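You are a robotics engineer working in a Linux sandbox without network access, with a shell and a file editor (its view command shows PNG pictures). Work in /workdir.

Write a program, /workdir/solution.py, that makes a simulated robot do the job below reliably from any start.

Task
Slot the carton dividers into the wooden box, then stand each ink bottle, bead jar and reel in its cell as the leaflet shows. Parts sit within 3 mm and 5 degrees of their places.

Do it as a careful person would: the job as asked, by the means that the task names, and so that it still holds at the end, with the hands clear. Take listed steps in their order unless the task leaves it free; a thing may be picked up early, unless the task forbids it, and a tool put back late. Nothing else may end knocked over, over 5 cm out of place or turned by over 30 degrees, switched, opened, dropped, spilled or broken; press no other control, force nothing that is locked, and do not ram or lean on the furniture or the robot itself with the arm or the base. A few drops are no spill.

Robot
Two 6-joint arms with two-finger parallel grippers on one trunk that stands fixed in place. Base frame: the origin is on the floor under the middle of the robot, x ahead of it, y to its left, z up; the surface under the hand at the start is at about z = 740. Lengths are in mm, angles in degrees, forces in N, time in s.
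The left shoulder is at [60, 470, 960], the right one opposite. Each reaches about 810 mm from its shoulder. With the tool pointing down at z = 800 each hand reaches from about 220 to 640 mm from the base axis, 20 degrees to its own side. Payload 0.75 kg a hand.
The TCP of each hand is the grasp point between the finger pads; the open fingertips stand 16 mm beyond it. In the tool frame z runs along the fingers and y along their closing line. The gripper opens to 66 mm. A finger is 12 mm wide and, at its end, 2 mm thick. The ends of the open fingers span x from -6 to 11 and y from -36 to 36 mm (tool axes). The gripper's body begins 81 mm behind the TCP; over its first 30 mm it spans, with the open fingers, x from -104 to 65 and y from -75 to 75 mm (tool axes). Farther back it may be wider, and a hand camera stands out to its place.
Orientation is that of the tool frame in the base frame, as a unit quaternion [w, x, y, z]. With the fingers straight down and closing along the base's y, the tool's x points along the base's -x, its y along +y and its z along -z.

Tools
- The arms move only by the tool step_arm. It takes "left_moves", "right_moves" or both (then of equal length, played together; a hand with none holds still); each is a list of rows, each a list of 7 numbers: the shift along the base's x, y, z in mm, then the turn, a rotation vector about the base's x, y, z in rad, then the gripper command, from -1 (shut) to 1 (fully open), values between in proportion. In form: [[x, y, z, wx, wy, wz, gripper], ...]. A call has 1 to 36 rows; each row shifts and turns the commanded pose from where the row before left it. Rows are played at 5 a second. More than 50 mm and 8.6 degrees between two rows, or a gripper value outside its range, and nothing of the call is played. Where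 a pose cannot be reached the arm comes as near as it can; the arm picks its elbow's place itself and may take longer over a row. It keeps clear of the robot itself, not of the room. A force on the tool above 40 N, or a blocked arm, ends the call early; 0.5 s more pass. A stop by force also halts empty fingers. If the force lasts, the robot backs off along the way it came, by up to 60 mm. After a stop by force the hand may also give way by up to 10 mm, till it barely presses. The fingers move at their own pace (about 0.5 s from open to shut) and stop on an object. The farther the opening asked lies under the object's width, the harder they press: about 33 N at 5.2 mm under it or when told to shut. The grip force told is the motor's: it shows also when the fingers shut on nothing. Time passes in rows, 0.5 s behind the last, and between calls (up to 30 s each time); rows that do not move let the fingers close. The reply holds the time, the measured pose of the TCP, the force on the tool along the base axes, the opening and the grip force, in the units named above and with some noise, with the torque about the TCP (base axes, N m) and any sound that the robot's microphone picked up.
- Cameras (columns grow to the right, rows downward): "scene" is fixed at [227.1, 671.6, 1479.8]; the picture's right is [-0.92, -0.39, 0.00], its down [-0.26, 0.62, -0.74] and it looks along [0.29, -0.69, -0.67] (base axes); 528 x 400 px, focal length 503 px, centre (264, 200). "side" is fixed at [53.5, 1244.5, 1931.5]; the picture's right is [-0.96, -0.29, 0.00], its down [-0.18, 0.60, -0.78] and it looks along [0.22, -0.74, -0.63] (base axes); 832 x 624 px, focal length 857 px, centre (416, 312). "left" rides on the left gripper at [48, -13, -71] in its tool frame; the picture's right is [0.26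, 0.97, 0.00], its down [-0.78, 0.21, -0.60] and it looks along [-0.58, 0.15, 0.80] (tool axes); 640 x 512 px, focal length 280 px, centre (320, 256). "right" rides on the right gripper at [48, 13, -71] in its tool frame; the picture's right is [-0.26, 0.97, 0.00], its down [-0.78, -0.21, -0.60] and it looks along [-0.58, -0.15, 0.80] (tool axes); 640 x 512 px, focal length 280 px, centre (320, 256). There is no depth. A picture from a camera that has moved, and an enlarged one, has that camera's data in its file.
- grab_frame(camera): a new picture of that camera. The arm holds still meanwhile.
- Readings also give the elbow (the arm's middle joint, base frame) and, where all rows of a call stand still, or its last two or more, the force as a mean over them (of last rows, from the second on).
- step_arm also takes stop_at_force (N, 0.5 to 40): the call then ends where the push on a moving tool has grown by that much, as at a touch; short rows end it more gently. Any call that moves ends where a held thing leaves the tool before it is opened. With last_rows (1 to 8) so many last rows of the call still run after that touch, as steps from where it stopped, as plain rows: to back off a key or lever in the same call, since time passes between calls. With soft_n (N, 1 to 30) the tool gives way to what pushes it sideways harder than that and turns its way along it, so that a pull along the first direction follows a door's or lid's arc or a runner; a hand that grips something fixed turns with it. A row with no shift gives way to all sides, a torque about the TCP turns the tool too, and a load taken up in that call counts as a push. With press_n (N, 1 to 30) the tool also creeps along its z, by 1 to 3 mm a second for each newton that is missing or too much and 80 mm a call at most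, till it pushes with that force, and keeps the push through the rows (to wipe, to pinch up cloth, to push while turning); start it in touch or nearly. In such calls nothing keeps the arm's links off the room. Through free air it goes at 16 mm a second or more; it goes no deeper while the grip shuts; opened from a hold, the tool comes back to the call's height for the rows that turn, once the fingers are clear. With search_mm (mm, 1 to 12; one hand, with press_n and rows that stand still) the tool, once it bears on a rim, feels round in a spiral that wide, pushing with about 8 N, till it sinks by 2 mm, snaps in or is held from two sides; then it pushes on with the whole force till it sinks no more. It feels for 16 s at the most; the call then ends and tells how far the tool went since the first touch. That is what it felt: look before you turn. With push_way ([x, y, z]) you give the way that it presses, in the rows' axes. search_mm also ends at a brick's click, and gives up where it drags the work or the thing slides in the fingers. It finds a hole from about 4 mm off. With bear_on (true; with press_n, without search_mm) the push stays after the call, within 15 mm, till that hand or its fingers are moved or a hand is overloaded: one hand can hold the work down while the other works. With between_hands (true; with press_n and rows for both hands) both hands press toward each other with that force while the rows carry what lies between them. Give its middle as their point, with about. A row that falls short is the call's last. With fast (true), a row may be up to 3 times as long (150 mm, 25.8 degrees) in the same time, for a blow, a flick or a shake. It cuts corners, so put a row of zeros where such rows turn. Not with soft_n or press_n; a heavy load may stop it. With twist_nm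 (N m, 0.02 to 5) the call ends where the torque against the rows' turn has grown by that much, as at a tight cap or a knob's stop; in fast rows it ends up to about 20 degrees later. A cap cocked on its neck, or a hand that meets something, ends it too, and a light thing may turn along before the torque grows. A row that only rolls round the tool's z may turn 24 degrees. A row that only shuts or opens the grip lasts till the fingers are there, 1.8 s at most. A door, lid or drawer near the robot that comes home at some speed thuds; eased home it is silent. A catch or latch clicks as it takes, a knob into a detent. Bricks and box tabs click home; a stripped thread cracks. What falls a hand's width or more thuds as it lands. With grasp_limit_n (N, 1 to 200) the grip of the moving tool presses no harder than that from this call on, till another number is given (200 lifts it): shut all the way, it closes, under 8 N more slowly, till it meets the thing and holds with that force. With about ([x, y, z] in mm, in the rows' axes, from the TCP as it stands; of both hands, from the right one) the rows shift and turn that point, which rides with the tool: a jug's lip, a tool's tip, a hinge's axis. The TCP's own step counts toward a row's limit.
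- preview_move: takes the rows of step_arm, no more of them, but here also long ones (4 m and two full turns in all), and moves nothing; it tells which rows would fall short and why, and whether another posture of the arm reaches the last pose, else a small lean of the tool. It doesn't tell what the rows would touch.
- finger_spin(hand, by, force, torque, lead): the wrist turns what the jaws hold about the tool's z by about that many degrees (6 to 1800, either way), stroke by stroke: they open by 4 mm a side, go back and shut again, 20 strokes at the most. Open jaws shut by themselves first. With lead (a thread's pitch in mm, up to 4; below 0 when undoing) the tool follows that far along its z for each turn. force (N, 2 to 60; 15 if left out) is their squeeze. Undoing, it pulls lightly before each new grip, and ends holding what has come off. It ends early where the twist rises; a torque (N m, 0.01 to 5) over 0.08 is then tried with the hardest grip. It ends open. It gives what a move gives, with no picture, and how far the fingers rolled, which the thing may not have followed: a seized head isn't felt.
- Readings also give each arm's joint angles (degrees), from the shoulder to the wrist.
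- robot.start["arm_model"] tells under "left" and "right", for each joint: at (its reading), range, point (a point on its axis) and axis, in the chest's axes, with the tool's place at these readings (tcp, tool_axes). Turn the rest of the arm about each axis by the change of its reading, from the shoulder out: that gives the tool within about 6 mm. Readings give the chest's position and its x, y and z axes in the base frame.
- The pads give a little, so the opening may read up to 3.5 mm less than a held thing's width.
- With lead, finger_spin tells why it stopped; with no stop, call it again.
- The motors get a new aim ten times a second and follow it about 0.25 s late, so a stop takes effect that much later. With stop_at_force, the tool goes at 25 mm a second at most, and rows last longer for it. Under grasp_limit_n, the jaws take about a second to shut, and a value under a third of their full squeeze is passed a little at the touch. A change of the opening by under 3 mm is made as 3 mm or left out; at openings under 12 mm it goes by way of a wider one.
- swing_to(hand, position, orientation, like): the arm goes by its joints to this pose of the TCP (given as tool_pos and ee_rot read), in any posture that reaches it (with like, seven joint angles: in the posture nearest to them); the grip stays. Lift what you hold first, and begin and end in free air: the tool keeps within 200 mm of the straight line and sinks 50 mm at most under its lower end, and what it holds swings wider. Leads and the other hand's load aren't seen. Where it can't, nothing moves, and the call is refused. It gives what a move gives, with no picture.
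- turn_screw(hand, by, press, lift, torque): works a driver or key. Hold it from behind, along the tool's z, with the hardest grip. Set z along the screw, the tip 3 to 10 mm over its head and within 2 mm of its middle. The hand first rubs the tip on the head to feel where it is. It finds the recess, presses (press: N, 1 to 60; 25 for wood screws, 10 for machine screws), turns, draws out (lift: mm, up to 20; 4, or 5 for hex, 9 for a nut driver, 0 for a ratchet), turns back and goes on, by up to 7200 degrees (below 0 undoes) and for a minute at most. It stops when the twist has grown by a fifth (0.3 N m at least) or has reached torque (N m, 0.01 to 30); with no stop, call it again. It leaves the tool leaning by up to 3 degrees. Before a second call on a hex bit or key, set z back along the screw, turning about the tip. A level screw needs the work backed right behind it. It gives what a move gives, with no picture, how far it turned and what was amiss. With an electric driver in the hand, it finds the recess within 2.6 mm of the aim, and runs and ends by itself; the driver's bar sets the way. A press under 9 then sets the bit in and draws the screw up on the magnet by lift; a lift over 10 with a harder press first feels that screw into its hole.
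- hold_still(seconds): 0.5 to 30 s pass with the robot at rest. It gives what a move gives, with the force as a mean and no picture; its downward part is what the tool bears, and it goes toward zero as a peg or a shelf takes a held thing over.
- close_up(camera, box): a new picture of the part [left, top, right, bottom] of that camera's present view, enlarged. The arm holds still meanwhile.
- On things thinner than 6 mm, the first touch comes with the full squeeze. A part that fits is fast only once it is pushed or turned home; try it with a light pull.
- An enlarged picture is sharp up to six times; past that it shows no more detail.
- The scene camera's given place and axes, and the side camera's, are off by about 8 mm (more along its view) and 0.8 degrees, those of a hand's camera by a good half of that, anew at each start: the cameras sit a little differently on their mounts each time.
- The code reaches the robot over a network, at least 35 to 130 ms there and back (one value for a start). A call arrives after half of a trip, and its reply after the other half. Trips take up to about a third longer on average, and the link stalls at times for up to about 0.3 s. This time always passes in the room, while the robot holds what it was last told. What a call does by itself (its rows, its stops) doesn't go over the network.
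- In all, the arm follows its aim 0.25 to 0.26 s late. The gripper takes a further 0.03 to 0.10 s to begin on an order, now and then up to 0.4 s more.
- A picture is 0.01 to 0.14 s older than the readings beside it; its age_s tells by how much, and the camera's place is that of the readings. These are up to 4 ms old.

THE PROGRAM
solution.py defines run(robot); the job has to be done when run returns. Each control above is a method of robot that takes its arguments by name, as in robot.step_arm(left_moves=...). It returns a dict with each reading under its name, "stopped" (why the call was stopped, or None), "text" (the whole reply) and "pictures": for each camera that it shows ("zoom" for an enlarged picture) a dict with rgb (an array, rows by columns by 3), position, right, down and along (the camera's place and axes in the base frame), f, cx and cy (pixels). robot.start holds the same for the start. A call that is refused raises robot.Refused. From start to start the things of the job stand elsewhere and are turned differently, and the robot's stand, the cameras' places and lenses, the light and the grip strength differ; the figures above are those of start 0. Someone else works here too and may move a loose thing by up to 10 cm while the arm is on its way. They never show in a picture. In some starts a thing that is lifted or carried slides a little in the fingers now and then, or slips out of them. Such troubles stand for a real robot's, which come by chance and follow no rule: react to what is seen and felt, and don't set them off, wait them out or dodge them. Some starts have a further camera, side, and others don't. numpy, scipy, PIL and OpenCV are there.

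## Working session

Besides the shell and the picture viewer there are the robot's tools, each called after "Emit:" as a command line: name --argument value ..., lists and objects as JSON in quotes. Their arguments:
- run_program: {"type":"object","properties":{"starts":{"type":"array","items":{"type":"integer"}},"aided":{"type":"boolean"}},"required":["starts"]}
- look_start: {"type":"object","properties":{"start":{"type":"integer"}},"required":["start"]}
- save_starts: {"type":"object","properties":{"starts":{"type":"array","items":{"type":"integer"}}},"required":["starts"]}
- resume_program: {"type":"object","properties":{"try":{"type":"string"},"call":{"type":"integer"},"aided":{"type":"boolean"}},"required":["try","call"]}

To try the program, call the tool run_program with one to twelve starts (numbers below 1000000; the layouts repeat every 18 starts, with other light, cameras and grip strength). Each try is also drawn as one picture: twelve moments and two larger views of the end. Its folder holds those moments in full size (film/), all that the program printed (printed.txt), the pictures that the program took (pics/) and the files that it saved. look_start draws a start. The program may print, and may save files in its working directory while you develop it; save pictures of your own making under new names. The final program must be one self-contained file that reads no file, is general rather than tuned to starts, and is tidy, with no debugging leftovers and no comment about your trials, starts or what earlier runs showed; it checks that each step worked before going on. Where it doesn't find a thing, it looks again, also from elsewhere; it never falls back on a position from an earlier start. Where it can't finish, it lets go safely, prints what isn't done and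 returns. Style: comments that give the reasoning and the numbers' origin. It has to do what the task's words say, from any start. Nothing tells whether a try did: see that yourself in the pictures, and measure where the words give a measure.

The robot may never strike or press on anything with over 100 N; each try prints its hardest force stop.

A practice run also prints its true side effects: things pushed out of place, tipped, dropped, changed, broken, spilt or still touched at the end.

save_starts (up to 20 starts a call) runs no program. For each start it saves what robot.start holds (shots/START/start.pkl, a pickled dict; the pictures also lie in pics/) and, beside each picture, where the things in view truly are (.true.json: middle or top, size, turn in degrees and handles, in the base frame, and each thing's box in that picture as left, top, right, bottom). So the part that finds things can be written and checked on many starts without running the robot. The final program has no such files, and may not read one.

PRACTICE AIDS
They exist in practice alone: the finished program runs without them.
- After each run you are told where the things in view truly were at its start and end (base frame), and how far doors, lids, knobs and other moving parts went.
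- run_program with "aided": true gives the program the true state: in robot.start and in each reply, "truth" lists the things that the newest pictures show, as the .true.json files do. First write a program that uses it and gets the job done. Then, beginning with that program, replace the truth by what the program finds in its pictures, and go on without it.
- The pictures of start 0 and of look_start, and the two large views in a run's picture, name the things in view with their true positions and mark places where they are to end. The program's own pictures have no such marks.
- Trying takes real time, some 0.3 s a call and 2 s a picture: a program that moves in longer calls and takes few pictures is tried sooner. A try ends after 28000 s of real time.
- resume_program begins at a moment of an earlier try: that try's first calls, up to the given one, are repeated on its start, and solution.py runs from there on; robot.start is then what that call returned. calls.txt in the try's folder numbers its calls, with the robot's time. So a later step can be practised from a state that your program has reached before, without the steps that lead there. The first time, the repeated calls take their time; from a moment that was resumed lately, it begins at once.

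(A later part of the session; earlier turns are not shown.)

Emit:
run_program --starts '[173,170,184,186,191,193,194,197,199,200,201,209]'

```text
start 173: the program ran to its end; ended at 1079 s after 749 calls; force stops 0; side effects: none; picture: runs/024_start173/film.png
truly, at the start (base frame, mm): long divider middle [565.0, 195.0, 760.0], turned -90.0 degrees; long divider middle [605.0, 195.0, 760.0], turned -90.0 degrees; short divider middle [445.0, 195.0, 760.0], turned -90.0 degrees; short divider middle [485.0, 195.0, 760.0], turned -90.0 degrees; short divider middle [525.0, 195.0, 760.0], turned -90.0 degrees; red ink bottle middle [630.0, -79.0, 778.0], turned 10.0 degrees; yellow ink bottle middle [400.0, -194.0, 778.0], turned -80.0 degrees; green ink bottle middle [740.0, -415.0, 756.0], turned -84.0 degrees; blue ink bottle middle [536.0, -395.0, 778.0], turned -26.0 degrees; pink bead jar middle [473.0, -334.0, 772.0], turned 106.0 degrees; teal bead jar middle [635.0, -235.0, 772.0], turned 167.0 degrees; purple bead jar middle [660.0, -157.0, 772.0], turned 139.0 degrees; orange bead jar middle [580.0, -225.0, 772.0], turned -90.0 degrees; white thread reel middle [650.0, -287.0, 775.0], turned -90.0 degrees; brown thread reel middle [510.0, -225.0, 775.0], turned -90.0 degrees; grey thread reel middle [640.0, -420.0, 775.0], turned -27.0 degrees
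truly, at the end (base frame, mm): long divider middle [548.0, -66.0, 765.0], turned -91.0 degrees; long divider middle [503.0, -66.0, 765.0], turned -91.0 degrees; short divider middle [526.0, -21.0, 765.0], turned -1.0 degrees; short divider middle [526.0, -66.0, 765.0], turned -1.0 degrees; short divider middle [525.0, -111.0, 765.0], turned 179.0 degrees; red ink bottle middle [572.0, 1.0, 783.0], turned 21.0 degrees; yellow ink bottle middle [571.0, -44.0, 783.0], turned -117.0 degrees; green ink bottle middle [572.0, -89.0, 783.0], turned -116.0 degrees; blue ink bottle middle [570.0, -134.0, 783.0], turned -2.0 degrees; pink bead jar middle [526.0, 1.0, 777.0], turned 105.0 degrees; teal bead jar middle [526.0, -44.0, 777.0], turned -128.0 degrees; purple bead jar middle [525.0, -89.0, 777.0], turned 169.0 degrees; orange bead jar middle [525.0, -133.0, 777.0], turned -37.0 degrees; white thread reel middle [481.0, 2.0, 780.0], turned -36.0 degrees; brown thread reel middle [482.0, -43.0, 780.0], turned -78.0 degrees; grey thread reel middle [480.0, -88.0, 780.0], turned 14.0 degrees
                                                                                                                                                                                                                                                                                                                                                                                                                                                                                                                                                                                                                                                                                                                                                                                                                                                                                                                                                                                                                                                                                                                                                                                                                                                                                                                                           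                                                                                                                                                                                                                                                                                                                                                                                                                                                                                                                                                                                                                                                                                                                                                                                                                                                                                                                                                                                                                                                                                                                                                                                                                                
All parts are in place.

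start 170: the program ran to its end; ended at 982 s after 685 calls; force stops 0; side effects: none; picture: runs/024_start170/film.png
truly, at the start (base frame, mm): long divider middle [565.0, 245.0, 760.0], turned -90.0 degrees; long divider middle [605.0, 245.0, 760.0], turned -90.0 degrees; short divider middle [445.0, 245.0, 760.0], turned -90.0 degrees; short divider middle [485.0, 245.0, 760.0], turned -90.0 degrees; short divider middle [525.0, 245.0, 760.0], turned -90.0 degrees; red ink bottle middle [580.0, -237.0, 778.0], turned -90.0 degrees; yellow ink bottle middle [344.0, -31.0, 769.0], turned 152.0 degrees; green ink bottle middle [570.0, -347.0, 778.0], turned 11.0 degrees; blue ink bottle middle [643.0, -375.0, 778.0], turned -77.0 degrees; pink bead jar middle [412.0, -372.0, 772.0], turned -47.0 degrees; teal bead jar middle [631.0, -70.0, 772.0], turned 180.0 degrees; purple bead jar middle [510.0, -237.0, 772.0], turned -90.0 degrees; orange bead jar middle [543.0, -163.0, 772.0], turned 159.0 degrees; white thread reel middle [650.0, -237.0, 775.0], turned -90.0 degrees; brown thread reel middle [634.0, -10.0, 775.0], turned 14.0 degrees; grey thread reel middle [624.0, -309.0, 775.0], turned 2.0 degrees
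truly, at the end (base frame, mm): long divider middle [547.0, -14.0, 765.0], turned -90.0 degrees; long divider middle [502.0, -15.0, 765.0], turned -90.0 degrees; short divider middle [524.0, 30.0, 765.0], turned 0.0 degrees; short divider middle [525.0, -15.0, 765.0], turned 0.0 degrees; short divider middle [525.0, -60.0, 765.0], turned 0.0 degrees; red ink bottle middle [570.0, 52.0, 783.0], turned -144.0 degrees; yellow ink bottle middle [570.0, 8.0, 783.0], turned -106.0 degrees; green ink bottle middle [570.0, -38.0, 783.0], turned 119.0 degrees; blue ink bottle middle [569.0, -82.0, 783.0], turned -88.0 degrees; pink bead jar middle [524.0, 52.0, 777.0], turned 147.0 degrees; teal bead jar middle [525.0, 9.0, 777.0], turned 162.0 degrees; purple bead jar middle [525.0, -37.0, 777.0], turned -112.0 degrees; orange bead jar middle [524.0, -83.0, 777.0], turned -152.0 degrees; white thread reel middle [480.0, 52.0, 780.0], turned -78.0 degrees; brown thread reel middle [479.0, 8.0, 780.0], turned -10.0 degrees; grey thread reel middle [480.0, -36.0, 780.0], turned 44.0 degrees
                                                                                                                                                                                                                                                                                                                                                                                                                                                                                                                                                                                                                                                                                                                                                                                                                                                                                                                                                                                                                                                                                                                                                                                                                                                                                                                                                   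                                                                                                                                                                                                                                                                                                                                                                                                                                                                                                                                                                                                                                                                                                                                                                                                                                                                                                                                                                                                                                                                                                                                                                                                                        
All parts are in place.

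start 184: the program ran to its end; ended at 901 s after 678 calls; force stops 0; side effects: none; picture: runs/024_start184/film.png
truly, at the start (base frame, mm): long divider middle [565.0, 245.0, 760.0], turned -90.0 degrees; long divider middle [605.0, 245.0, 760.0], turned -90.0 degrees; short divider middle [445.0, 245.0, 760.0], turned -90.0 degrees; short divider middle [485.0, 245.0, 760.0], turned -90.0 degrees; short divider middle [525.0, 245.0, 760.0], turned -90.0 degrees; red ink bottle middle [633.0, -76.0, 778.0], turned 160.0 degrees; yellow ink bottle middle [292.0, -79.0, 769.0], turned -37.0 degrees; green ink bottle middle [739.0, -353.0, 756.0], turned -89.0 degrees; blue ink bottle middle [604.0, -272.0, 778.0], turned -48.0 degrees; pink bead jar middle [480.0, -291.0, 772.0], turned 178.0 degrees; teal bead jar middle [647.0, 46.0, 772.0], turned 143.0 degrees; purple bead jar middle [510.0, -237.0, 772.0], turned -90.0 degrees; orange bead jar middle [673.0, -176.0, 772.0], turned -121.0 degrees; white thread reel middle [662.0, -242.0, 775.0], turned -122.0 degrees; brown thread reel middle [546.0, -183.0, 775.0], turned 91.0 degrees; grey thread reel middle [530.0, -360.0, 775.0], turned -162.0 degrees
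truly, at the end (base frame, mm): long divider middle [503.0, -15.0, 765.0], turned -90.0 degrees; long divider middle [548.0, -15.0, 765.0], turned -90.0 degrees; short divider middle [525.0, 30.0, 765.0], turned 0.0 degrees; short divider middle [526.0, -15.0, 765.0], turned 0.0 degrees; short divider middle [525.0, -60.0, 765.0], turned 0.0 degrees; red ink bottle middle [568.0, 53.0, 783.0], turned 159.0 degrees; yellow ink bottle middle [571.0, 9.0, 783.0], turned 69.0 degrees; green ink bottle middle [571.0, -38.0, 783.0], turned -81.0 degrees; blue ink bottle middle [570.0, -83.0, 783.0], turned -31.0 degrees; pink bead jar middle [524.0, 53.0, 777.0], turned -21.0 degrees; teal bead jar middle [526.0, 7.0, 777.0], turned 172.0 degrees; purple bead jar middle [525.0, -38.0, 777.0], turned -115.0 degrees; orange bead jar middle [524.0, -83.0, 777.0], turned -101.0 degrees; white thread reel middle [480.0, 52.0, 780.0], turned -63.0 degrees; brown thread reel middle [480.0, 6.0, 780.0], turned 120.0 degrees; grey thread reel middle [481.0, -37.0, 780.0], turned -157.0 degrees
                                                                                                                                                                                                                                                                                                                                                                                                                                                                                                                                                                                                                                                                                                                                                                                                                                                                                                                                                                                                                                                                                                                                                                                                                                                                                                                                                    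                                                                                                                                                                                                                                                                                                                                                                                                                                                                                                                                                                                                                                                                                                                                                                                                                                                                                                                                                                                                                                                                                                                                                                                                                       
All parts are in place.

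start 186: the program ran to its end; ended at 1062 s after 770 calls; force stops 0; side effects: none; picture: runs/024_start186/film.png
truly, at the start (base frame, mm): long divider middle [565.0, 245.0, 760.0], turned -90.0 degrees; long divider middle [605.0, 245.0, 760.0], turned -90.0 degrees; short divider middle [445.0, 245.0, 760.0], turned -90.0 degrees; short divider middle [485.0, 245.0, 760.0], turned -90.0 degrees; short divider middle [525.0, 245.0, 760.0], turned -90.0 degrees; red ink bottle middle [650.0, -60.0, 778.0], turned 122.0 degrees; yellow ink bottle middle [335.0, -30.0, 769.0], turned 140.0 degrees; green ink bottle middle [748.0, -309.0, 756.0], turned -88.0 degrees; blue ink bottle middle [599.0, -261.0, 778.0], turned 74.0 degrees; pink bead jar middle [377.0, -255.0, 763.0], turned -98.0 degrees; teal bead jar middle [637.0, -143.0, 772.0], turned 43.0 degrees; purple bead jar middle [510.0, -237.0, 772.0], turned -90.0 degrees; orange bead jar middle [580.0, -175.0, 772.0], turned -90.0 degrees; white thread reel middle [650.0, -237.0, 775.0], turned -90.0 degrees; brown thread reel middle [664.0, 20.0, 775.0], turned 148.0 degrees; grey thread reel middle [676.0, -377.0, 775.0], turned 178.0 degrees
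truly, at the end (base frame, mm): long divider middle [502.0, -18.0, 765.0], turned -89.0 degrees; long divider middle [547.0, -17.0, 765.0], turned -89.0 degrees; short divider middle [524.0, 28.0, 765.0], turned 1.0 degrees; short divider middle [525.0, -17.0, 765.0], turned -179.0 degrees; short divider middle [525.0, -62.0, 765.0], turned 1.0 degrees; red ink bottle middle [569.0, 51.0, 783.0], turned 153.0 degrees; yellow ink bottle middle [570.0, 6.0, 783.0], turned -117.0 degrees; green ink bottle middle [570.0, -40.0, 783.0], turned 132.0 degrees; blue ink bottle middle [570.0, -85.0, 783.0], turned 38.0 degrees; pink bead jar middle [524.0, 51.0, 777.0], turned -116.0 degrees; teal bead jar middle [525.0, 6.0, 777.0], turned 92.0 degrees; purple bead jar middle [526.0, -39.0, 777.0], turned -107.0 degrees; orange bead jar middle [525.0, -85.0, 777.0], turned -41.0 degrees; white thread reel middle [479.0, 51.0, 780.0], turned -79.0 degrees; brown thread reel middle [480.0, 6.0, 780.0], turned -163.0 degrees; grey thread reel middle [481.0, -39.0, 780.0], turned -133.0 degrees
                                                                                                                                                                                                                                                                                                                                                                                                                                                                                                                                                                                                                                                                                                                                                                                                                                                                                                                                                                                                                                                                                                                                                                                                                                                                                                                                                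                                                                                                                                                                                                                                                                                                                                                                                                                                                                                                                                                                                                                                                                                                                                                                                                                                                                                                                                                                                                                                                                                                                                                                                                                           
All parts are in place.

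start 191: the program ran to its end; ended at 992 s after 751 calls; force stops 0; side effects: none; picture: runs/024_start191/film.png
truly, at the start (base frame, mm): long divider middle [565.0, 195.0, 760.0], turned -90.0 degrees; long divider middle [605.0, 195.0, 760.0], turned -90.0 degrees; short divider middle [445.0, 195.0, 760.0], turned -90.0 degrees; short divider middle [485.0, 195.0, 760.0], turned -90.0 degrees; short divider middle [525.0, 195.0, 760.0], turned -90.0 degrees; red ink bottle middle [630.0, -79.0, 778.0], turned 9.0 degrees; yellow ink bottle middle [400.0, -194.0, 778.0], turned -80.0 degrees; green ink bottle middle [740.0, -415.0, 756.0], turned -84.0 degrees; blue ink bottle middle [536.0, -395.0, 778.0], turned -26.0 degrees; pink bead jar middle [473.0, -334.0, 772.0], turned 106.0 degrees; teal bead jar middle [635.0, -235.0, 772.0], turned 167.0 degrees; purple bead jar middle [660.0, -157.0, 772.0], turned 139.0 degrees; orange bead jar middle [580.0, -225.0, 772.0], turned -90.0 degrees; white thread reel middle [650.0, -287.0, 775.0], turned -90.0 degrees; brown thread reel middle [510.0, -225.0, 775.0], turned -90.0 degrees; grey thread reel middle [640.0, -420.0, 775.0], turned -28.0 degrees
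truly, at the end (base frame, mm): long divider middle [548.0, -65.0, 765.0], turned -90.0 degrees; long divider middle [502.0, -65.0, 765.0], turned -90.0 degrees; short divider middle [525.0, -20.0, 765.0], turned 0.0 degrees; short divider middle [525.0, -65.0, 765.0], turned 0.0 degrees; short divider middle [525.0, -110.0, 765.0], turned 180.0 degrees; red ink bottle middle [571.0, 2.0, 783.0], turned 21.0 degrees; yellow ink bottle middle [570.0, -42.0, 783.0], turned -116.0 degrees; green ink bottle middle [570.0, -88.0, 783.0], turned -99.0 degrees; blue ink bottle middle [569.0, -133.0, 783.0], turned -2.0 degrees; pink bead jar middle [525.0, 3.0, 777.0], turned 90.0 degrees; teal bead jar middle [524.0, -44.0, 777.0], turned -127.0 degrees; purple bead jar middle [524.0, -88.0, 777.0], turned 170.0 degrees; orange bead jar middle [524.0, -132.0, 777.0], turned -36.0 degrees; white thread reel middle [481.0, 3.0, 780.0], turned -37.0 degrees; brown thread reel middle [480.0, -42.0, 780.0], turned -78.0 degrees; grey thread reel middle [481.0, -87.0, 780.0], turned 14.0 degrees
                                                                                                                                                                                                                                                                                                                                                                                                                                                                                                                                                                                                                                                                                                                                                                                                                                                                                                                                                                                                                                                                                                                                                                                                                                                                                                                                               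                                                                                                                                                                                                                                                                                                                                                                                                                                                                                                                                                                                                                                                                                                                                                                                                                                                                                                                                                                                                                                                                                                                                                                                                                            
All parts are in place.

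start 193: the program ran to its end; ended at 1010 s after 708 calls; force stops 0; side effects: none; picture: runs/024_start193/film.png
truly, at the start (base frame, mm): long divider middle [565.0, 345.0, 760.0], turned -90.0 degrees; long divider middle [605.0, 345.0, 760.0], turned -90.0 degrees; short divider middle [445.0, 345.0, 760.0], turned -90.0 degrees; short divider middle [485.0, 345.0, 760.0], turned -90.0 degrees; short divider middle [525.0, 345.0, 760.0], turned -90.0 degrees; red ink bottle middle [653.0, 55.0, 778.0], turned -155.0 degrees; yellow ink bottle middle [282.0, 55.0, 769.0], turned -106.0 degrees; green ink bottle middle [634.0, -239.0, 778.0], turned -106.0 degrees; blue ink bottle middle [560.0, -152.0, 778.0], turned -165.0 degrees; pink bead jar middle [351.0, -282.0, 757.0], turned -90.0 degrees; teal bead jar middle [665.0, -38.0, 772.0], turned -40.0 degrees; purple bead jar middle [510.0, -137.0, 772.0], turned -90.0 degrees; orange bead jar middle [673.0, 200.0, 772.0], turned -32.0 degrees; white thread reel middle [650.0, -137.0, 775.0], turned -90.0 degrees; brown thread reel middle [510.0, -75.0, 775.0], turned -90.0 degrees; grey thread reel middle [593.0, -334.0, 756.0], turned -180.0 degrees
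truly, at the end (base frame, mm): long divider middle [548.0, 85.0, 765.0], turned -90.0 degrees; long divider middle [503.0, 85.0, 765.0], turned -90.0 degrees; short divider middle [526.0, 84.0, 765.0], turned 180.0 degrees; short divider middle [526.0, 130.0, 765.0], turned 0.0 degrees; short divider middle [525.0, 40.0, 765.0], turned 0.0 degrees; red ink bottle middle [571.0, 151.0, 783.0], turned -103.0 degrees; yellow ink bottle middle [570.0, 108.0, 783.0], turned 48.0 degrees; green ink bottle middle [571.0, 61.0, 783.0], turned -55.0 degrees; blue ink bottle middle [571.0, 16.0, 783.0], turned -107.0 degrees; pink bead jar middle [526.0, 152.0, 777.0], turned 80.0 degrees; teal bead jar middle [526.0, 107.0, 777.0], turned -28.0 degrees; purple bead jar middle [525.0, 63.0, 777.0], turned -19.0 degrees; orange bead jar middle [525.0, 16.0, 777.0], turned -75.0 degrees; white thread reel middle [481.0, 153.0, 780.0], turned 113.0 degrees; brown thread reel middle [481.0, 106.0, 780.0], turned -56.0 degrees; grey thread reel middle [481.0, 63.0, 780.0], turned -82.0 degrees
                                                                                                                                                                                                                                                                                                                                                                                                                                                                                                                                                                                                                                                                                                                                                                                                                                                                                                                                                                                                                                                                                                                                                                                                                                                                                                                                                   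                                                                                                                                                                                                                                                                                                                                                                                                                                                                                                                                                                                                                                                                                                                                                                                                                                                                                                                                                                                                                                                                                                                                                                                                                        
All parts are in place.

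start 194: the program ran to its end; ended at 1006 s after 706 calls; force stops 0; side effects: none; picture: runs/024_start194/film.png
truly, at the start (base frame, mm): long divider middle [565.0, 295.0, 760.0], turned -90.0 degrees; long divider middle [605.0, 295.0, 760.0], turned -90.0 degrees; short divider middle [445.0, 295.0, 760.0], turned -90.0 degrees; short divider middle [485.0, 295.0, 760.0], turned -90.0 degrees; short divider middle [525.0, 295.0, 760.0], turned -90.0 degrees; red ink bottle middle [605.0, -187.0, 778.0], turned -99.0 degrees; yellow ink bottle middle [376.0, -67.0, 769.0], turned -166.0 degrees; green ink bottle middle [527.0, -297.0, 778.0], turned 99.0 degrees; blue ink bottle middle [588.0, -271.0, 778.0], turned -158.0 degrees; pink bead jar middle [409.0, -156.0, 772.0], turned -90.0 degrees; teal bead jar middle [669.0, 30.0, 772.0], turned -124.0 degrees; purple bead jar middle [510.0, -187.0, 772.0], turned -90.0 degrees; orange bead jar middle [644.0, 91.0, 772.0], turned -112.0 degrees; white thread reel middle [566.0, -97.0, 775.0], turned 48.0 degrees; brown thread reel middle [639.0, -87.0, 775.0], turned 165.0 degrees; grey thread reel middle [734.0, -308.0, 756.0], turned 90.0 degrees
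truly, at the end (base frame, mm): long divider middle [502.0, 35.0, 765.0], turned -90.0 degrees; long divider middle [547.0, 35.0, 765.0], turned -90.0 degrees; short divider middle [524.0, 81.0, 765.0], turned 0.0 degrees; short divider middle [525.0, 35.0, 765.0], turned 0.0 degrees; short divider middle [525.0, -10.0, 765.0], turned 0.0 degrees; red ink bottle middle [572.0, 102.0, 783.0], turned 117.0 degrees; yellow ink bottle middle [570.0, 57.0, 783.0], turned -124.0 degrees; green ink bottle middle [569.0, 13.0, 783.0], turned -147.0 degrees; blue ink bottle middle [570.0, -33.0, 783.0], turned -68.0 degrees; pink bead jar middle [525.0, 103.0, 777.0], turned -97.0 degrees; teal bead jar middle [524.0, 57.0, 777.0], turned -119.0 degrees; purple bead jar middle [524.0, 13.0, 777.0], turned -120.0 degrees; orange bead jar middle [525.0, -33.0, 777.0], turned -130.0 degrees; white thread reel middle [480.0, 103.0, 780.0], turned 107.0 degrees; brown thread reel middle [479.0, 58.0, 780.0], turned 177.0 degrees; grey thread reel middle [479.0, 13.0, 780.0], turned -154.0 degrees
                                                                                                                                                                                                                                                                                                                                                                                                                                                                                                                                                                                                                                                                                                                                                                                                                                                                                                                                                                                                                                                                                                                                                                                                                                                                                                                                                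                                                                                                                                                                                                                                                                                                                                                                                                                                                                                                                                                                                                                                                                                                                                                                                                                                                                                                                                                                                                                                                                                                                                                                                                                           
All parts are in place.

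start 197: the program ran to its end; ended at 999 s after 696 calls; force stops 0; side effects: none; picture: runs/024_start197/film.png
truly, at the start (base frame, mm): long divider middle [565.0, 245.0, 760.0], turned -90.0 degrees; long divider middle [605.0, 245.0, 760.0], turned -90.0 degrees; short divider middle [445.0, 245.0, 760.0], turned -90.0 degrees; short divider middle [485.0, 245.0, 760.0], turned -90.0 degrees; short divider middle [525.0, 245.0, 760.0], turned -90.0 degrees; red ink bottle middle [682.0, -151.0, 778.0], turned -147.0 degrees; yellow ink bottle middle [305.0, -112.0, 769.0], turned -47.0 degrees; green ink bottle middle [632.0, -331.0, 778.0], turned 107.0 degrees; blue ink bottle middle [528.0, -329.0, 778.0], turned -54.0 degrees; pink bead jar middle [315.0, -307.0, 763.0], turned 0.0 degrees; teal bead jar middle [666.0, -60.0, 772.0], turned 39.0 degrees; purple bead jar middle [510.0, -237.0, 772.0], turned -90.0 degrees; orange bead jar middle [614.0, -157.0, 772.0], turned 143.0 degrees; white thread reel middle [650.0, -237.0, 775.0], turned -90.0 degrees; brown thread reel middle [510.0, -175.0, 775.0], turned -90.0 degrees; grey thread reel middle [734.0, -359.0, 756.0], turned -91.0 degrees
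truly, at the end (base frame, mm): long divider middle [548.0, -15.0, 765.0], turned -90.0 degrees; long divider middle [503.0, -15.0, 765.0], turned -90.0 degrees; short divider middle [526.0, 30.0, 765.0], turned 0.0 degrees; short divider middle [526.0, -59.0, 765.0], turned 0.0 degrees; short divider middle [526.0, -14.0, 765.0], turned 0.0 degrees; red ink bottle middle [571.0, 53.0, 783.0], turned -98.0 degrees; yellow ink bottle middle [571.0, 8.0, 783.0], turned 32.0 degrees; green ink bottle middle [570.0, -37.0, 783.0], turned -145.0 degrees; blue ink bottle middle [570.0, -82.0, 783.0], turned -60.0 degrees; pink bead jar middle [526.0, 54.0, 777.0], turned -86.0 degrees; teal bead jar middle [526.0, 8.0, 777.0], turned 15.0 degrees; purple bead jar middle [525.0, -37.0, 777.0], turned -117.0 degrees; orange bead jar middle [525.0, -82.0, 777.0], turned -169.0 degrees; white thread reel middle [481.0, 53.0, 780.0], turned -29.0 degrees; brown thread reel middle [481.0, 9.0, 780.0], turned -60.0 degrees; grey thread reel middle [481.0, -37.0, 780.0], turned -130.0 degrees
                                                                                                                                                                                                                                                                                                                                                                                                                                                                                                                                                                                                                                                                                                                                                                                                                                                                                                                                                                                                                                                                                                                                                                                                                                                                                                                                                    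                                                                                                                                                                                                                                                                                                                                                                                                                                                                                                                                                                                                                                                                                                                                                                                                                                                                                                                                                                                                                                                                                                                                                                                                                       
All parts are in place.

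start 199: the program ran to its end; ended at 1105 s after 788 calls; force stops 0; side effects: none; picture: runs/024_start199/film.png
truly, at the start (base frame, mm): long divider middle [565.0, 295.0, 760.0], turned -90.0 degrees; long divider middle [605.0, 295.0, 760.0], turned -90.0 degrees; short divider middle [445.0, 295.0, 760.0], turned -90.0 degrees; short divider middle [485.0, 295.0, 760.0], turned -90.0 degrees; short divider middle [525.0, 295.0, 760.0], turned -90.0 degrees; red ink bottle middle [650.0, -119.0, 778.0], turned -6.0 degrees; yellow ink bottle middle [317.0, 88.0, 769.0], turned 128.0 degrees; green ink bottle middle [684.0, -220.0, 778.0], turned 99.0 degrees; blue ink bottle middle [747.0, -275.0, 756.0], turned 89.0 degrees; pink bead jar middle [428.0, -206.0, 772.0], turned 17.0 degrees; teal bead jar middle [636.0, 75.0, 772.0], turned 101.0 degrees; purple bead jar middle [524.0, -183.0, 772.0], turned 24.0 degrees; orange bead jar middle [580.0, -125.0, 772.0], turned -90.0 degrees; white thread reel middle [637.0, -33.0, 775.0], turned -70.0 degrees; brown thread reel middle [656.0, 25.0, 775.0], turned -101.0 degrees; grey thread reel middle [522.0, -281.0, 775.0], turned 74.0 degrees
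truly, at the end (base frame, mm): long divider middle [547.0, 35.0, 765.0], turned -90.0 degrees; long divider middle [502.0, 36.0, 765.0], turned -90.0 degrees; short divider middle [525.0, 80.0, 765.0], turned 0.0 degrees; short divider middle [525.0, 35.0, 765.0], turned -1.0 degrees; short divider middle [525.0, -10.0, 765.0], turned 0.0 degrees; red ink bottle middle [570.0, 102.0, 783.0], turned -119.0 degrees; yellow ink bottle middle [570.0, 59.0, 783.0], turned 25.0 degrees; green ink bottle middle [570.0, 12.0, 783.0], turned 77.0 degrees; blue ink bottle middle [569.0, -33.0, 783.0], turned 171.0 degrees; pink bead jar middle [526.0, 102.0, 777.0], turned 112.0 degrees; teal bead jar middle [525.0, 57.0, 777.0], turned 155.0 degrees; purple bead jar middle [524.0, 13.0, 777.0], turned -31.0 degrees; orange bead jar middle [524.0, -32.0, 777.0], turned -37.0 degrees; white thread reel middle [480.0, 102.0, 780.0], turned -41.0 degrees; brown thread reel middle [480.0, 59.0, 780.0], turned -83.0 degrees; grey thread reel middle [479.0, 14.0, 780.0], turned 37.0 degrees
                                                                                                                                                                                                                                                                                                                                                                                                                                                                                                                                                                                                                                                                                                                                                                                                                                                                                                                                                                                                                                                                                                                                                                                                                                                                                                                                                       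                                                                                                                                                                                                                                                                                                                                                                                                                                                                                                                                                                                                                                                                                                                                                                                                                                                                                                                                                                                                                                                                                                                                                                                                                    
All parts are in place.

start 200: the program ran to its end; ended at 1108 s after 749 calls; force stops 0; side effects: none; picture: runs/024_start200/film.png
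truly, at the start (base frame, mm): long divider middle [565.0, 345.0, 760.0], turned -90.0 degrees; long divider middle [605.0, 345.0, 760.0], turned -90.0 degrees; short divider middle [445.0, 345.0, 760.0], turned -90.0 degrees; short divider middle [485.0, 345.0, 760.0], turned -90.0 degrees; short divider middle [525.0, 345.0, 760.0], turned -90.0 degrees; red ink bottle middle [669.0, -140.0, 778.0], turned -46.0 degrees; yellow ink bottle middle [340.0, -92.0, 756.0], turned 87.0 degrees; green ink bottle middle [625.0, -333.0, 756.0], turned -180.0 degrees; blue ink bottle middle [610.0, -225.0, 778.0], turned -92.0 degrees; pink bead jar middle [466.0, -279.0, 772.0], turned 48.0 degrees; teal bead jar middle [500.0, -118.0, 772.0], turned -18.0 degrees; purple bead jar middle [631.0, 108.0, 772.0], turned 16.0 degrees; orange bead jar middle [631.0, 216.0, 772.0], turned -155.0 degrees; white thread reel middle [556.0, -61.0, 775.0], turned 87.0 degrees; brown thread reel middle [670.0, 34.0, 775.0], turned 131.0 degrees; grey thread reel middle [539.0, -262.0, 775.0], turned 33.0 degrees
truly, at the end (base frame, mm): long divider middle [501.0, 85.0, 765.0], turned 90.0 degrees; long divider middle [546.0, 85.0, 765.0], turned -90.0 degrees; short divider middle [523.0, 130.0, 765.0], turned 0.0 degrees; short divider middle [524.0, 85.0, 765.0], turned 0.0 degrees; short divider middle [524.0, 40.0, 765.0], turned 0.0 degrees; red ink bottle middle [568.0, 153.0, 783.0], turned -154.0 degrees; yellow ink bottle middle [568.0, 109.0, 783.0], turned -153.0 degrees; green ink bottle middle [569.0, 63.0, 783.0], turned -117.0 degrees; blue ink bottle middle [569.0, 17.0, 783.0], turned -21.0 degrees; pink bead jar middle [524.0, 153.0, 777.0], turned 168.0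 degrees; teal bead jar middle [524.0, 107.0, 777.0], turned 54.0 degrees; purple bead jar middle [523.0, 62.0, 777.0], turned -50.0 degrees; orange bead jar middle [523.0, 17.0, 777.0], turned 145.0 degrees; white thread reel middle [480.0, 153.0, 780.0], turned 45.0 degrees; brown thread reel middle [479.0, 108.0, 780.0], turned 107.0 degrees; grey thread reel middle [479.0, 63.0, 780.0], turned 141.0 degrees
                                                                                                                                                                                                                                                                                                                                                                                                                                                                                                                                                                                                                                                                                                                                                                                                                                                                                                                                                                                                                                                                                                                                                                                                                                                                                                                                                                                                                                                                                                                                                                                                                                                                                                                                                                                                                                                                                                                                                                                                                                                                 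                                                                                                                                                                                                                                                                                                                                                                                                                                                                                                          
All parts are in place.

start 201: the program ran to its end; ended at 1072 s after 772 calls; force stops 0; side effects: none; picture: runs/024_start201/film.png
truly, at the start (base frame, mm): long divider middle [565.0, 245.0, 760.0], turned -90.0 degrees; long divider middle [605.0, 245.0, 760.0], turned -90.0 degrees; short divider middle [445.0, 245.0, 760.0], turned -90.0 degrees; short divider middle [485.0, 245.0, 760.0], turned -90.0 degrees; short divider middle [525.0, 245.0, 760.0], turned -90.0 degrees; red ink bottle middle [634.0, -244.0, 778.0], turned -15.0 degrees; yellow ink bottle middle [351.0, -138.0, 756.0], turned 87.0 degrees; green ink bottle middle [569.0, -440.0, 756.0], turned -180.0 degrees; blue ink bottle middle [509.0, -365.0, 778.0], turned -109.0 degrees; pink bead jar middle [343.0, -285.0, 757.0], turned 92.0 degrees; teal bead jar middle [672.0, -145.0, 772.0], turned 135.0 degrees; purple bead jar middle [510.0, -237.0, 772.0], turned -90.0 degrees; orange bead jar middle [658.0, 116.0, 772.0], turned 60.0 degrees; white thread reel middle [659.0, -78.0, 775.0], turned 58.0 degrees; brown thread reel middle [510.0, -175.0, 775.0], turned -90.0 degrees; grey thread reel middle [654.0, -366.0, 775.0], turned 155.0 degrees
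truly, at the end (base frame, mm): long divider middle [547.0, -15.0, 765.0], turned -90.0 degrees; long divider middle [502.0, -15.0, 765.0], turned -90.0 degrees; short divider middle [525.0, 30.0, 765.0], turned 0.0 degrees; short divider middle [525.0, -15.0, 765.0], turned 0.0 degrees; short divider middle [525.0, -59.0, 765.0], turned -180.0 degrees; red ink bottle middle [570.0, 53.0, 783.0], turned -20.0 degrees; yellow ink bottle middle [569.0, 7.0, 783.0], turned 3.0 degrees; green ink bottle middle [569.0, -37.0, 783.0], turned 3.0 degrees; blue ink bottle middle [569.0, -83.0, 783.0], turned -144.0 degrees; pink bead jar middle [524.0, 52.0, 777.0], turned 25.0 degrees; teal bead jar middle [525.0, 8.0, 777.0], turned 138.0 degrees; purple bead jar middle [524.0, -37.0, 777.0], turned -111.0 degrees; orange bead jar middle [525.0, -82.0, 777.0], turned 37.0 degrees; white thread reel middle [480.0, 53.0, 780.0], turned 96.0 degrees; brown thread reel middle [479.0, 8.0, 780.0], turned -64.0 degrees; grey thread reel middle [480.0, -38.0, 780.0], turned -161.0 degrees
                                                                                                                                                                                                                                                                                                                                                                                                                                                                                                                                                                                                                                                                                                                                                                                                                                                                                                                                                                                                                                                                                                                                                                                                                                                                                                                                                       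                                                                                                                                                                                                                                                                                                                                                                                                                                                                                                                                                                                                                                                                                                                                                                                                                                                                                                                                                                                                                                                                                                                                                                                                                    
All parts are in place.

start 209: the program ran to its end; ended at 1203 s after 909 calls; force stops 0; side effects: none; picture: runs/024_start209/film.png
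truly, at the start (base frame, mm): long divider middle [565.0, 195.0, 760.0], turned -90.0 degrees; long divider middle [605.0, 195.0, 760.0], turned -90.0 degrees; short divider middle [445.0, 195.0, 760.0], turned -90.0 degrees; short divider middle [485.0, 195.0, 760.0], turned -90.0 degrees; short divider middle [525.0, 195.0, 760.0], turned -90.0 degrees; red ink bottle middle [630.0, -79.0, 778.0], turned 9.0 degrees; yellow ink bottle middle [400.0, -194.0, 778.0], turned -80.0 degrees; green ink bottle middle [740.0, -415.0, 756.0], turned -84.0 degrees; blue ink bottle middle [536.0, -395.0, 778.0], turned -26.0 degrees; pink bead jar middle [473.0, -334.0, 772.0], turned 106.0 degrees; teal bead jar middle [635.0, -235.0, 772.0], turned 167.0 degrees; purple bead jar middle [660.0, -157.0, 772.0], turned 139.0 degrees; orange bead jar middle [580.0, -225.0, 772.0], turned -90.0 degrees; white thread reel middle [650.0, -287.0, 775.0], turned -90.0 degrees; brown thread reel middle [510.0, -225.0, 775.0], turned -90.0 degrees; grey thread reel middle [640.0, -420.0, 775.0], turned -28.0 degrees
truly, at the end (base frame, mm): long divider middle [548.0, -66.0, 765.0], turned -90.0 degrees; long divider middle [503.0, -66.0, 765.0], turned -90.0 degrees; short divider middle [525.0, -21.0, 765.0], turned 0.0 degrees; short divider middle [525.0, -66.0, 765.0], turned 0.0 degrees; short divider middle [525.0, -111.0, 765.0], turned 180.0 degrees; red ink bottle middle [571.0, 2.0, 783.0], turned 22.0 degrees; yellow ink bottle middle [571.0, -44.0, 783.0], turned -115.0 degrees; green ink bottle middle [571.0, -89.0, 783.0], turned -99.0 degrees; blue ink bottle middle [571.0, -135.0, 783.0], turned -2.0 degrees; pink bead jar middle [525.0, 2.0, 777.0], turned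 100.0 degrees; teal bead jar middle [525.0, -43.0, 777.0], turned -127.0 degrees; purple bead jar middle [525.0, -87.0, 777.0], turned 169.0 degrees; orange bead jar middle [525.0, -134.0, 777.0], turned -36.0 degrees; white thread reel middle [480.0, 1.0, 780.0], turned -36.0 degrees; brown thread reel middle [480.0, -43.0, 780.0], turned -78.0 degrees; grey thread reel middle [481.0, -88.0, 780.0], turned 4.0 degrees
                                                                                                                                                                                                                                                                                                                                                                                                                                                                                                                                                                                                                                                                                                                                                                                                                                                                                                                                                                                                                                                                                                                                                                                                                                                                                                                                                                                                                                                                                                                                                                                                                                                                                                                                                                                                                                                                                                                                                                                                                                                        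                                                                                                                                                                                                                                                                                                                                                                                                                                                                                                                   
All parts are in place.
```

```bash
cd /workdir && grep -E 'While|!!|No way|errors' runs/024_start*/printed.txt | cut -c1-260; ./py exp/t40.py 'runs/024*' | tail -20; grep -n 'green bottle [LR]' runs/024_start173/printed.txt
```

```text
runs/024_start170/printed.txt:   !! [693.9, 479] ['stopped in row 7 (right hand): the held thing left the tool; the commanded pose is now the measured one']
runs/024_start170/printed.txt:While bringing the pink jar: the pink jar slipped out of the right hand.
runs/024_start170/printed.txt:982/685 p278 errors [0.21 0.37 0.33 0.42 0.26 1.38 0.43 1.03 0.78 1.09 0.89 0.86 1.47 1.25 0.28 0.85 0.55] [-19.9 0.86 -0.21] [0.0 0.0 0.22]
runs/024_start173/printed.txt:1079/749 p302 errors [0.4 0.4 0.4 0.45 0.41 0.69 0.78 0.94 0.13 0.88 0.77 1.02 0.58 0.47 1.12 0.53 1.54] [-19.66 -1.14 -0.2] [0.0 0.0 -0.61]
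runs/024_start184/printed.txt:901/678 p273 errors [0.17 0.11 0.26 0.51 0.28 1.41 1.45 0.96 0.7 0.91 1.16 0.89 1.45 0.4 1.09 1.01 0.22] [-19.4 0.4 -0.21] [0.0 0.0 0.35]
runs/024_start186/printed.txt:1062/770 p288 errors [0.04 0.12 0.26 0.33 0.33 0.78 0.4 0.79 1.34 0.68 0.81 0.94 0.87 0.84 0.93 1.31 0.86] [-19.7 -1.67 -0.2] [0.0 0.0 0.67]
runs/024_start191/printed.txt:992/751 p290 errors [0.78 0.59 0.44 0.34 0.41 0.5 0.95 0.44 0.32 0.83 1.53 1.03 0.37 0.66 0.18 1.26 1.74] [-20.17 0.17 -0.23] [0.0 0.0 -0.29]
runs/024_start193/printed.txt:1010/708 p290 errors [0.18 0.13 0.42 0.42 0.12 1.53 1.11 1.13 0.79 1.02 0.73 1.27 1.45 0.85 1.06 0.74 0.84] [-19.13 0.19 -0.23] [0.0 0.0 -0.23]
runs/024_start194/printed.txt:While bringing the red bottle: the red bottle is not where it was.
runs/024_start194/printed.txt:While bringing the red bottle: the red bottle is not where it was.
runs/024_start194/printed.txt:1006/706 p266 errors [0.07 0.19 0.23 0.46 0.33 1.65 0.47 1.39 0.75 0.65 1.13 0.91 1.2 0.54 0.82 0.59 0.81] [-19.92 0.6 -0.22] [0.0 0.0 -0.2]
runs/024_start197/printed.txt:998/696 p274 errors [0.29 0.16 0.41 0.39 0.36 0.43 0.9 0.64 0.62 1.17 0.62 0.86 0.83 0.36 0.85 0.51 0.52] [-18.83 0.49 -0.19] [0.0 0.0 -0.09]
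runs/024_start199/printed.txt:   !! [440.6, 316] ['stopped in row 9 (right hand): the held thing left the tool; the commanded pose is now the measured one']
runs/024_start199/printed.txt:While bringing the green bottle: the green bottle slipped out of the right hand.
runs/024_start199/printed.txt:While bringing the red bottle: the red bottle is not where it was.
runs/024_start199/printed.txt:   !! [517.3, 366] ['stopped in row 10 (right hand): the held thing left the tool; the commanded pose is now the measured one']
runs/024_start199/printed.txt:While bringing the red bottle: the red bottle slipped out of the right hand.
runs/024_start199/printed.txt:1105/788 p286 errors [0.03 0.05 0.18 0.29 0.41 0.89 1.53 1.06 0.75 1.43 0.88 0.83 1.08 1.4 1.02 0.71 1.1] [-20.01 0.74 -0.24] [0.0 0.0 -0.38]
runs/024_start200/printed.txt:1108/749 p286 errors [0.22 0.09 0.27 0.25 0.12 0.67 1.13 0.58 0.79 0.77 0.67 1.04 0.75 1.22 0.38 0.48 0.77] [-20.53 0.49 -0.22] [0.0 0.0 0.09]
runs/024_start201/printed.txt:While bringing the orange jar: the orange jar is not where it was.
runs/024_start201/printed.txt:1072/772 p308 errors [0.3 0.09 0.44 0.31 0.11 0.28 0.9 0.23 0.58 0.68 0.68 0.71 0.71 0.6 0.61 0.6 0.67] [-20.36 0.5 -0.2] [0.0 0.0 0.15]
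runs/024_start209/printed.txt:While bringing the red bottle: the red bottle does not go into its cell.
runs/024_start209/printed.txt:1145/866 p335 errors [0.06 0.32 0.41 0.47 0.46 0.63 2.0 0.42 1.22 1.11 0.92 1.19 1.05 1.22 0.24 0.74 0.93] [-19.4 -0.53 -0.26] [0.0 0.0 -0.12]
runs/024_start209/printed.txt:1203/909 p350 errors [0.11 0.08 0.39 0.41 0.47 0.63 0.46 0.51 1.28 1.16 1.08 1.28 1.16 1.25 0.29 0.79 1.52] [-19.35 -0.56 -0.26] [0.0 0.0 -0.1]
193:555/391 p171 green bottle R120f x0 h26>424,-255L(25.5)
201:600/409 p176 green bottle R44f x0 h26>410,-230(8.6)
209:634/425 p181 green bottle R24f x0 h50>(0.1)Traceback (most recent call last):
  File "/workdir/exp/t40.py", line 6, in <module>
    for l in open(f):
             ~~~~^^^
IsADirectoryError: [Errno 21] Is a directory: 'runs/024_start170'
```

View /workdir/runs/024_start173/film.png

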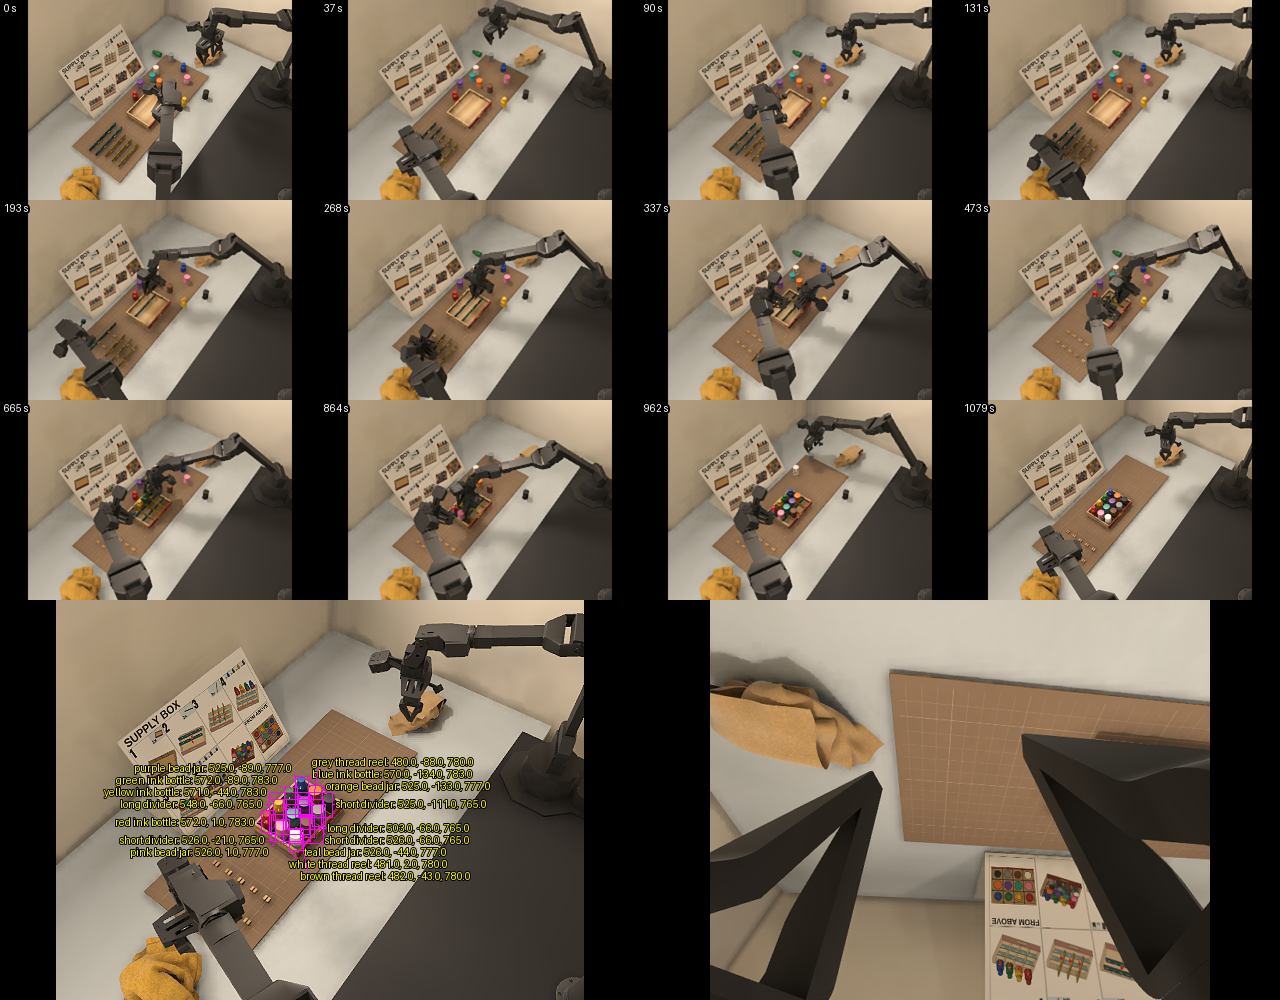

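```bash
cd /workdir && for s in 194 209; do echo "=== $s"; grep -n -B14 -A8 -E 'While' runs/024_start$s/printed.txt | cut -c1-210 | head -70; done; cat exp/t40.py
```

```text
=== 194
155-407/287 p118   down [0.22 -0.52 -1.2 -0.46 -0.17 0.2] [-2.3 -1.2 -1.9]
156-409/290 p120   refit box True [-0.02 0.04 -0.0] 0.9900000095367432 142 0.96 0.96
157-409/290 p120   refit green bottle True [-0.68 0.05 -0.09] 0.8600000143051147 54 0.65 0.74
158-409/290 p120   placed [-0.68 0.05 -0.09]
159-411/291 p120 red bottle R16f x0 h50>315,-5(6.8)
160-415/293 p121   refit red bottle True [0.1 -0.04 -0.11] 0.9800000190734863 58 0.97 0.97
161-418/296 p122   refit red bottle True [0.0 -0.06 0.07] 0.9399999976158142 34 0.93 0.93
162-421/300 p122   at grasp [0.68 0.49 0.81 0.63 -0.53 0.19]
163-423/301 p122   shut 20.6 19.4 28.7
164-435/305 p123   hold red bottle 0.76 0.9 0.62 [4.2 0.7 1.22] [1.1 -15.83 0.5] opening 19.4
165-435/305 p123 red bottle R31f x-4 h48>315,-5(6.7)
166-439/307 p124   hold red bottle 0.83 0.83 0.61 [3.74 0.3 1.79] [0.21 -15.23 0.1] opening 19.4
167-442/309 p125   hold red bottle 0.77 0.77 0.48 [3.5 0.3 2.06] [0.19 -14.95 0.09] opening 19.4
168-448/313 p126   refit red bottle True [-0.45 7.78 -0.0] 0.25999999046325684 26 0.15 0.15
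169:While bringing the red bottle: the red bottle is not where it was.
170-460/318 p128 found; lost: [] [0.72 0.9 0.85 0.81 0.91 0.75 0.83 0.83 0.92 0.96 0.72 0.9]
171-460/318 p128 red bottle L20f x0 h50>(0.1)
172-468/321 p129   refit red bottle True [0.0 0.0 0.0] 0.0 32 0.03 0.03
173:While bringing the red bottle: the red bottle is not where it was.
174-475/325 p131 found; lost: [] [0.82 0.9 0.85 0.81 0.91 0.75 0.83 0.83 0.92 0.96 0.72 0.9]
175-475/325 p131 red bottle L20f x0 h50>(0.1)
176-477/327 p132   refit red bottle True [0.16 0.25 0.02] 1.0 35 1.0 1.0
177-482/331 p133   refit red bottle False [-0.29 -0.24 0.44] 0.9700000286102295 36 0.95 0.95
178-483/332 p133   at grasp [-0.0 -0.6 0.04 -0.5 -0.1 0.02]
179-485/333 p133   shut 20.6 19.4 29.2
180-495/339 p136   refit box True [0.02 0.03 -0.0] 1.0 210 0.9 0.9
181-495/339 p136   hold red bottle 0.96 0.96 0.59 [0.25 0.35 -0.0] [-0.34 0.17 -0.12] opening 19.4
=== 209
236-665/488 p198   refit box True [0.01 0.0 -0.0] 0.9900000095367432 259 0.98 0.98
237-665/488 p198   refit green bottle True [0.44 -0.75 -0.09] 0.7300000190734863 49 0.62 0.62
238-665/488 p198   placed [0.44 -0.75 -0.09]
239-668/489 p198 red bottle R40 x0 h50>(1.6)
240-675/491 p199   refit red bottle True [0.45 -0.04 -0.17] 0.9300000071525574 58 0.94 0.94
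241-679/494 p200   refit red bottle True [0.23 0.27 -0.17] 0.9700000286102295 60 0.95 0.95
242-680/495 p200   at grasp [0.24 0.02 0.1 0.01 0.21 -0.0]
243-681/496 p200   shut 20.6 19.3 33.3
244-685/500 p202   refit box True [-0.03 -0.05 0.0] 1.0 80 1.0 1.0
245-685/500 p202   hold red bottle 1.04 1.04 0.64 [1.18 -0.04 -0.47] [-0.21 0.43 0.18] opening 19.3
246-688/503 p204   refit box True [-0.01 -0.08 0.0] 0.8700000047683716 87 0.85 0.85
247-688/503 p204   hold red bottle 0.97 0.97 0.77 [1.46 0.12 -0.71] [-0.61 0.33 0.52] opening 19.3
248-691/508 p206   refit box True [0.01 0.13 0.0] 0.75 85 0.56 0.56
249-691/508 p206   hold red bottle 0.84 0.84 0.42 [1.23 -0.11 -0.56] [-0.71 1.11 0.61] opening 19.3
250:While bringing the red bottle: the red bottle does not go into its cell.
251-694/509 p206 red bottle R41 x1 h50>(0.4)
252-695/512 p208   refit box True [0.01 -0.12 0.0] 1.0 69 1.0 1.0
253-695/512 p208   hold red bottle 0.93 0.93 0.51 [0.97 -0.05 -0.43] [-0.35 1.0 0.3] opening 19.3
254-697/515 p210   refit box True [-0.03 -0.01 -0.0] 0.9300000071525574 59 0.91 0.91
255-697/515 p210   hold red bottle 0.95 0.95 0.64 [1.17 0.16 -0.44] [0.01 0.29 -0.01] opening 19.3
256-700/519 p212   refit box True [-0.07 0.15 0.0] 0.75 104 0.58 0.58
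257-700/519 p212   hold red bottle 0.8 0.8 0.42 [1.19 -0.15 -0.58] [-0.06 1.9 0.05] opening 19.3
258-706/525 p212   down [0.44 -0.49 -0.36 0.7 0.13 0.54] [2.1 3.3 -0.7]
from lib import *
import re,collections
rows=[]; seq=[]
for f in sorted(glob.glob(sys.argv[1])):
    cur=None
    for l in open(f):
        m=re.match(r'\S+ p\d+ (\w+) (bottle|jar|reel) ([LR])(\d+)(\w?) x(\S+) h(\d+)>',l)
        if m: cur=m.groups(); tries=[]; seq.append((cur,tries))
        m=re.search(r'down \[(.*?)\]',l)
        if m: down=np.array(m.group(1).split(),float)
        m=re.search(r'placed \[(.*?)\]',l)
        if m: tries.append(np.r_[np.array(m.group(1).split(),float),down])
seq=[(c,np.array(t)) for c,t in seq if t]
print(collections.Counter(len(t) for c,t in seq))
F=np.array([t[0] for c,t in seq]); print('first',np.percentile(norm(F[:,:3]),[50,75,90,95,99]))
for key in (lambda c:c[1],lambda c:c[2]+c[4],lambda c:c[0]+c[2]):
    G=collections.defaultdict(list)
    for c,t in seq: G[key(c)].append(t[0])
    for k,v in sorted(G.items()):
        v=np.array(v); print(k,len(v),np.median(v[:,:3],0),v[:,:2].std(0),'down',v[:,3:].mean(0),v[:,3:].std(0))
A=np.array([np.r_[t[0,:2],t[1,:2]] for c,t in seq if len(t)>1]); print(A[:25]); print(np.linalg.lstsq(A[:,:2],A[:,2:],rcond=None)[0])
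ok=norm(F[:,:2])<4
print(np.linalg.lstsq(np.c_[F[ok,3:],np.ones(ok.sum())],F[ok,:2],rcond=None)[0].T)
AL=np.concatenate([t for c,t in seq]); loose=np.abs(AL[:,3:5]).max(1)>0.62
print('loose',loose.mean(),'err loose',np.percentile(norm(AL[loose,:2]),[50,90]),'tight',np.percentile(norm(AL[~loose,:2]),[50,90,97]))
print('z miss',np.percentile(AL[loose,5],[10,50,90]),np.percentile(AL[~loose,5],[10,50,90]))
print('resid',(AL[:,:2]+AL[:,3:5])[loose].std(0),(AL[:,:2]+AL[:,3:5])[~loose].std(0))
```

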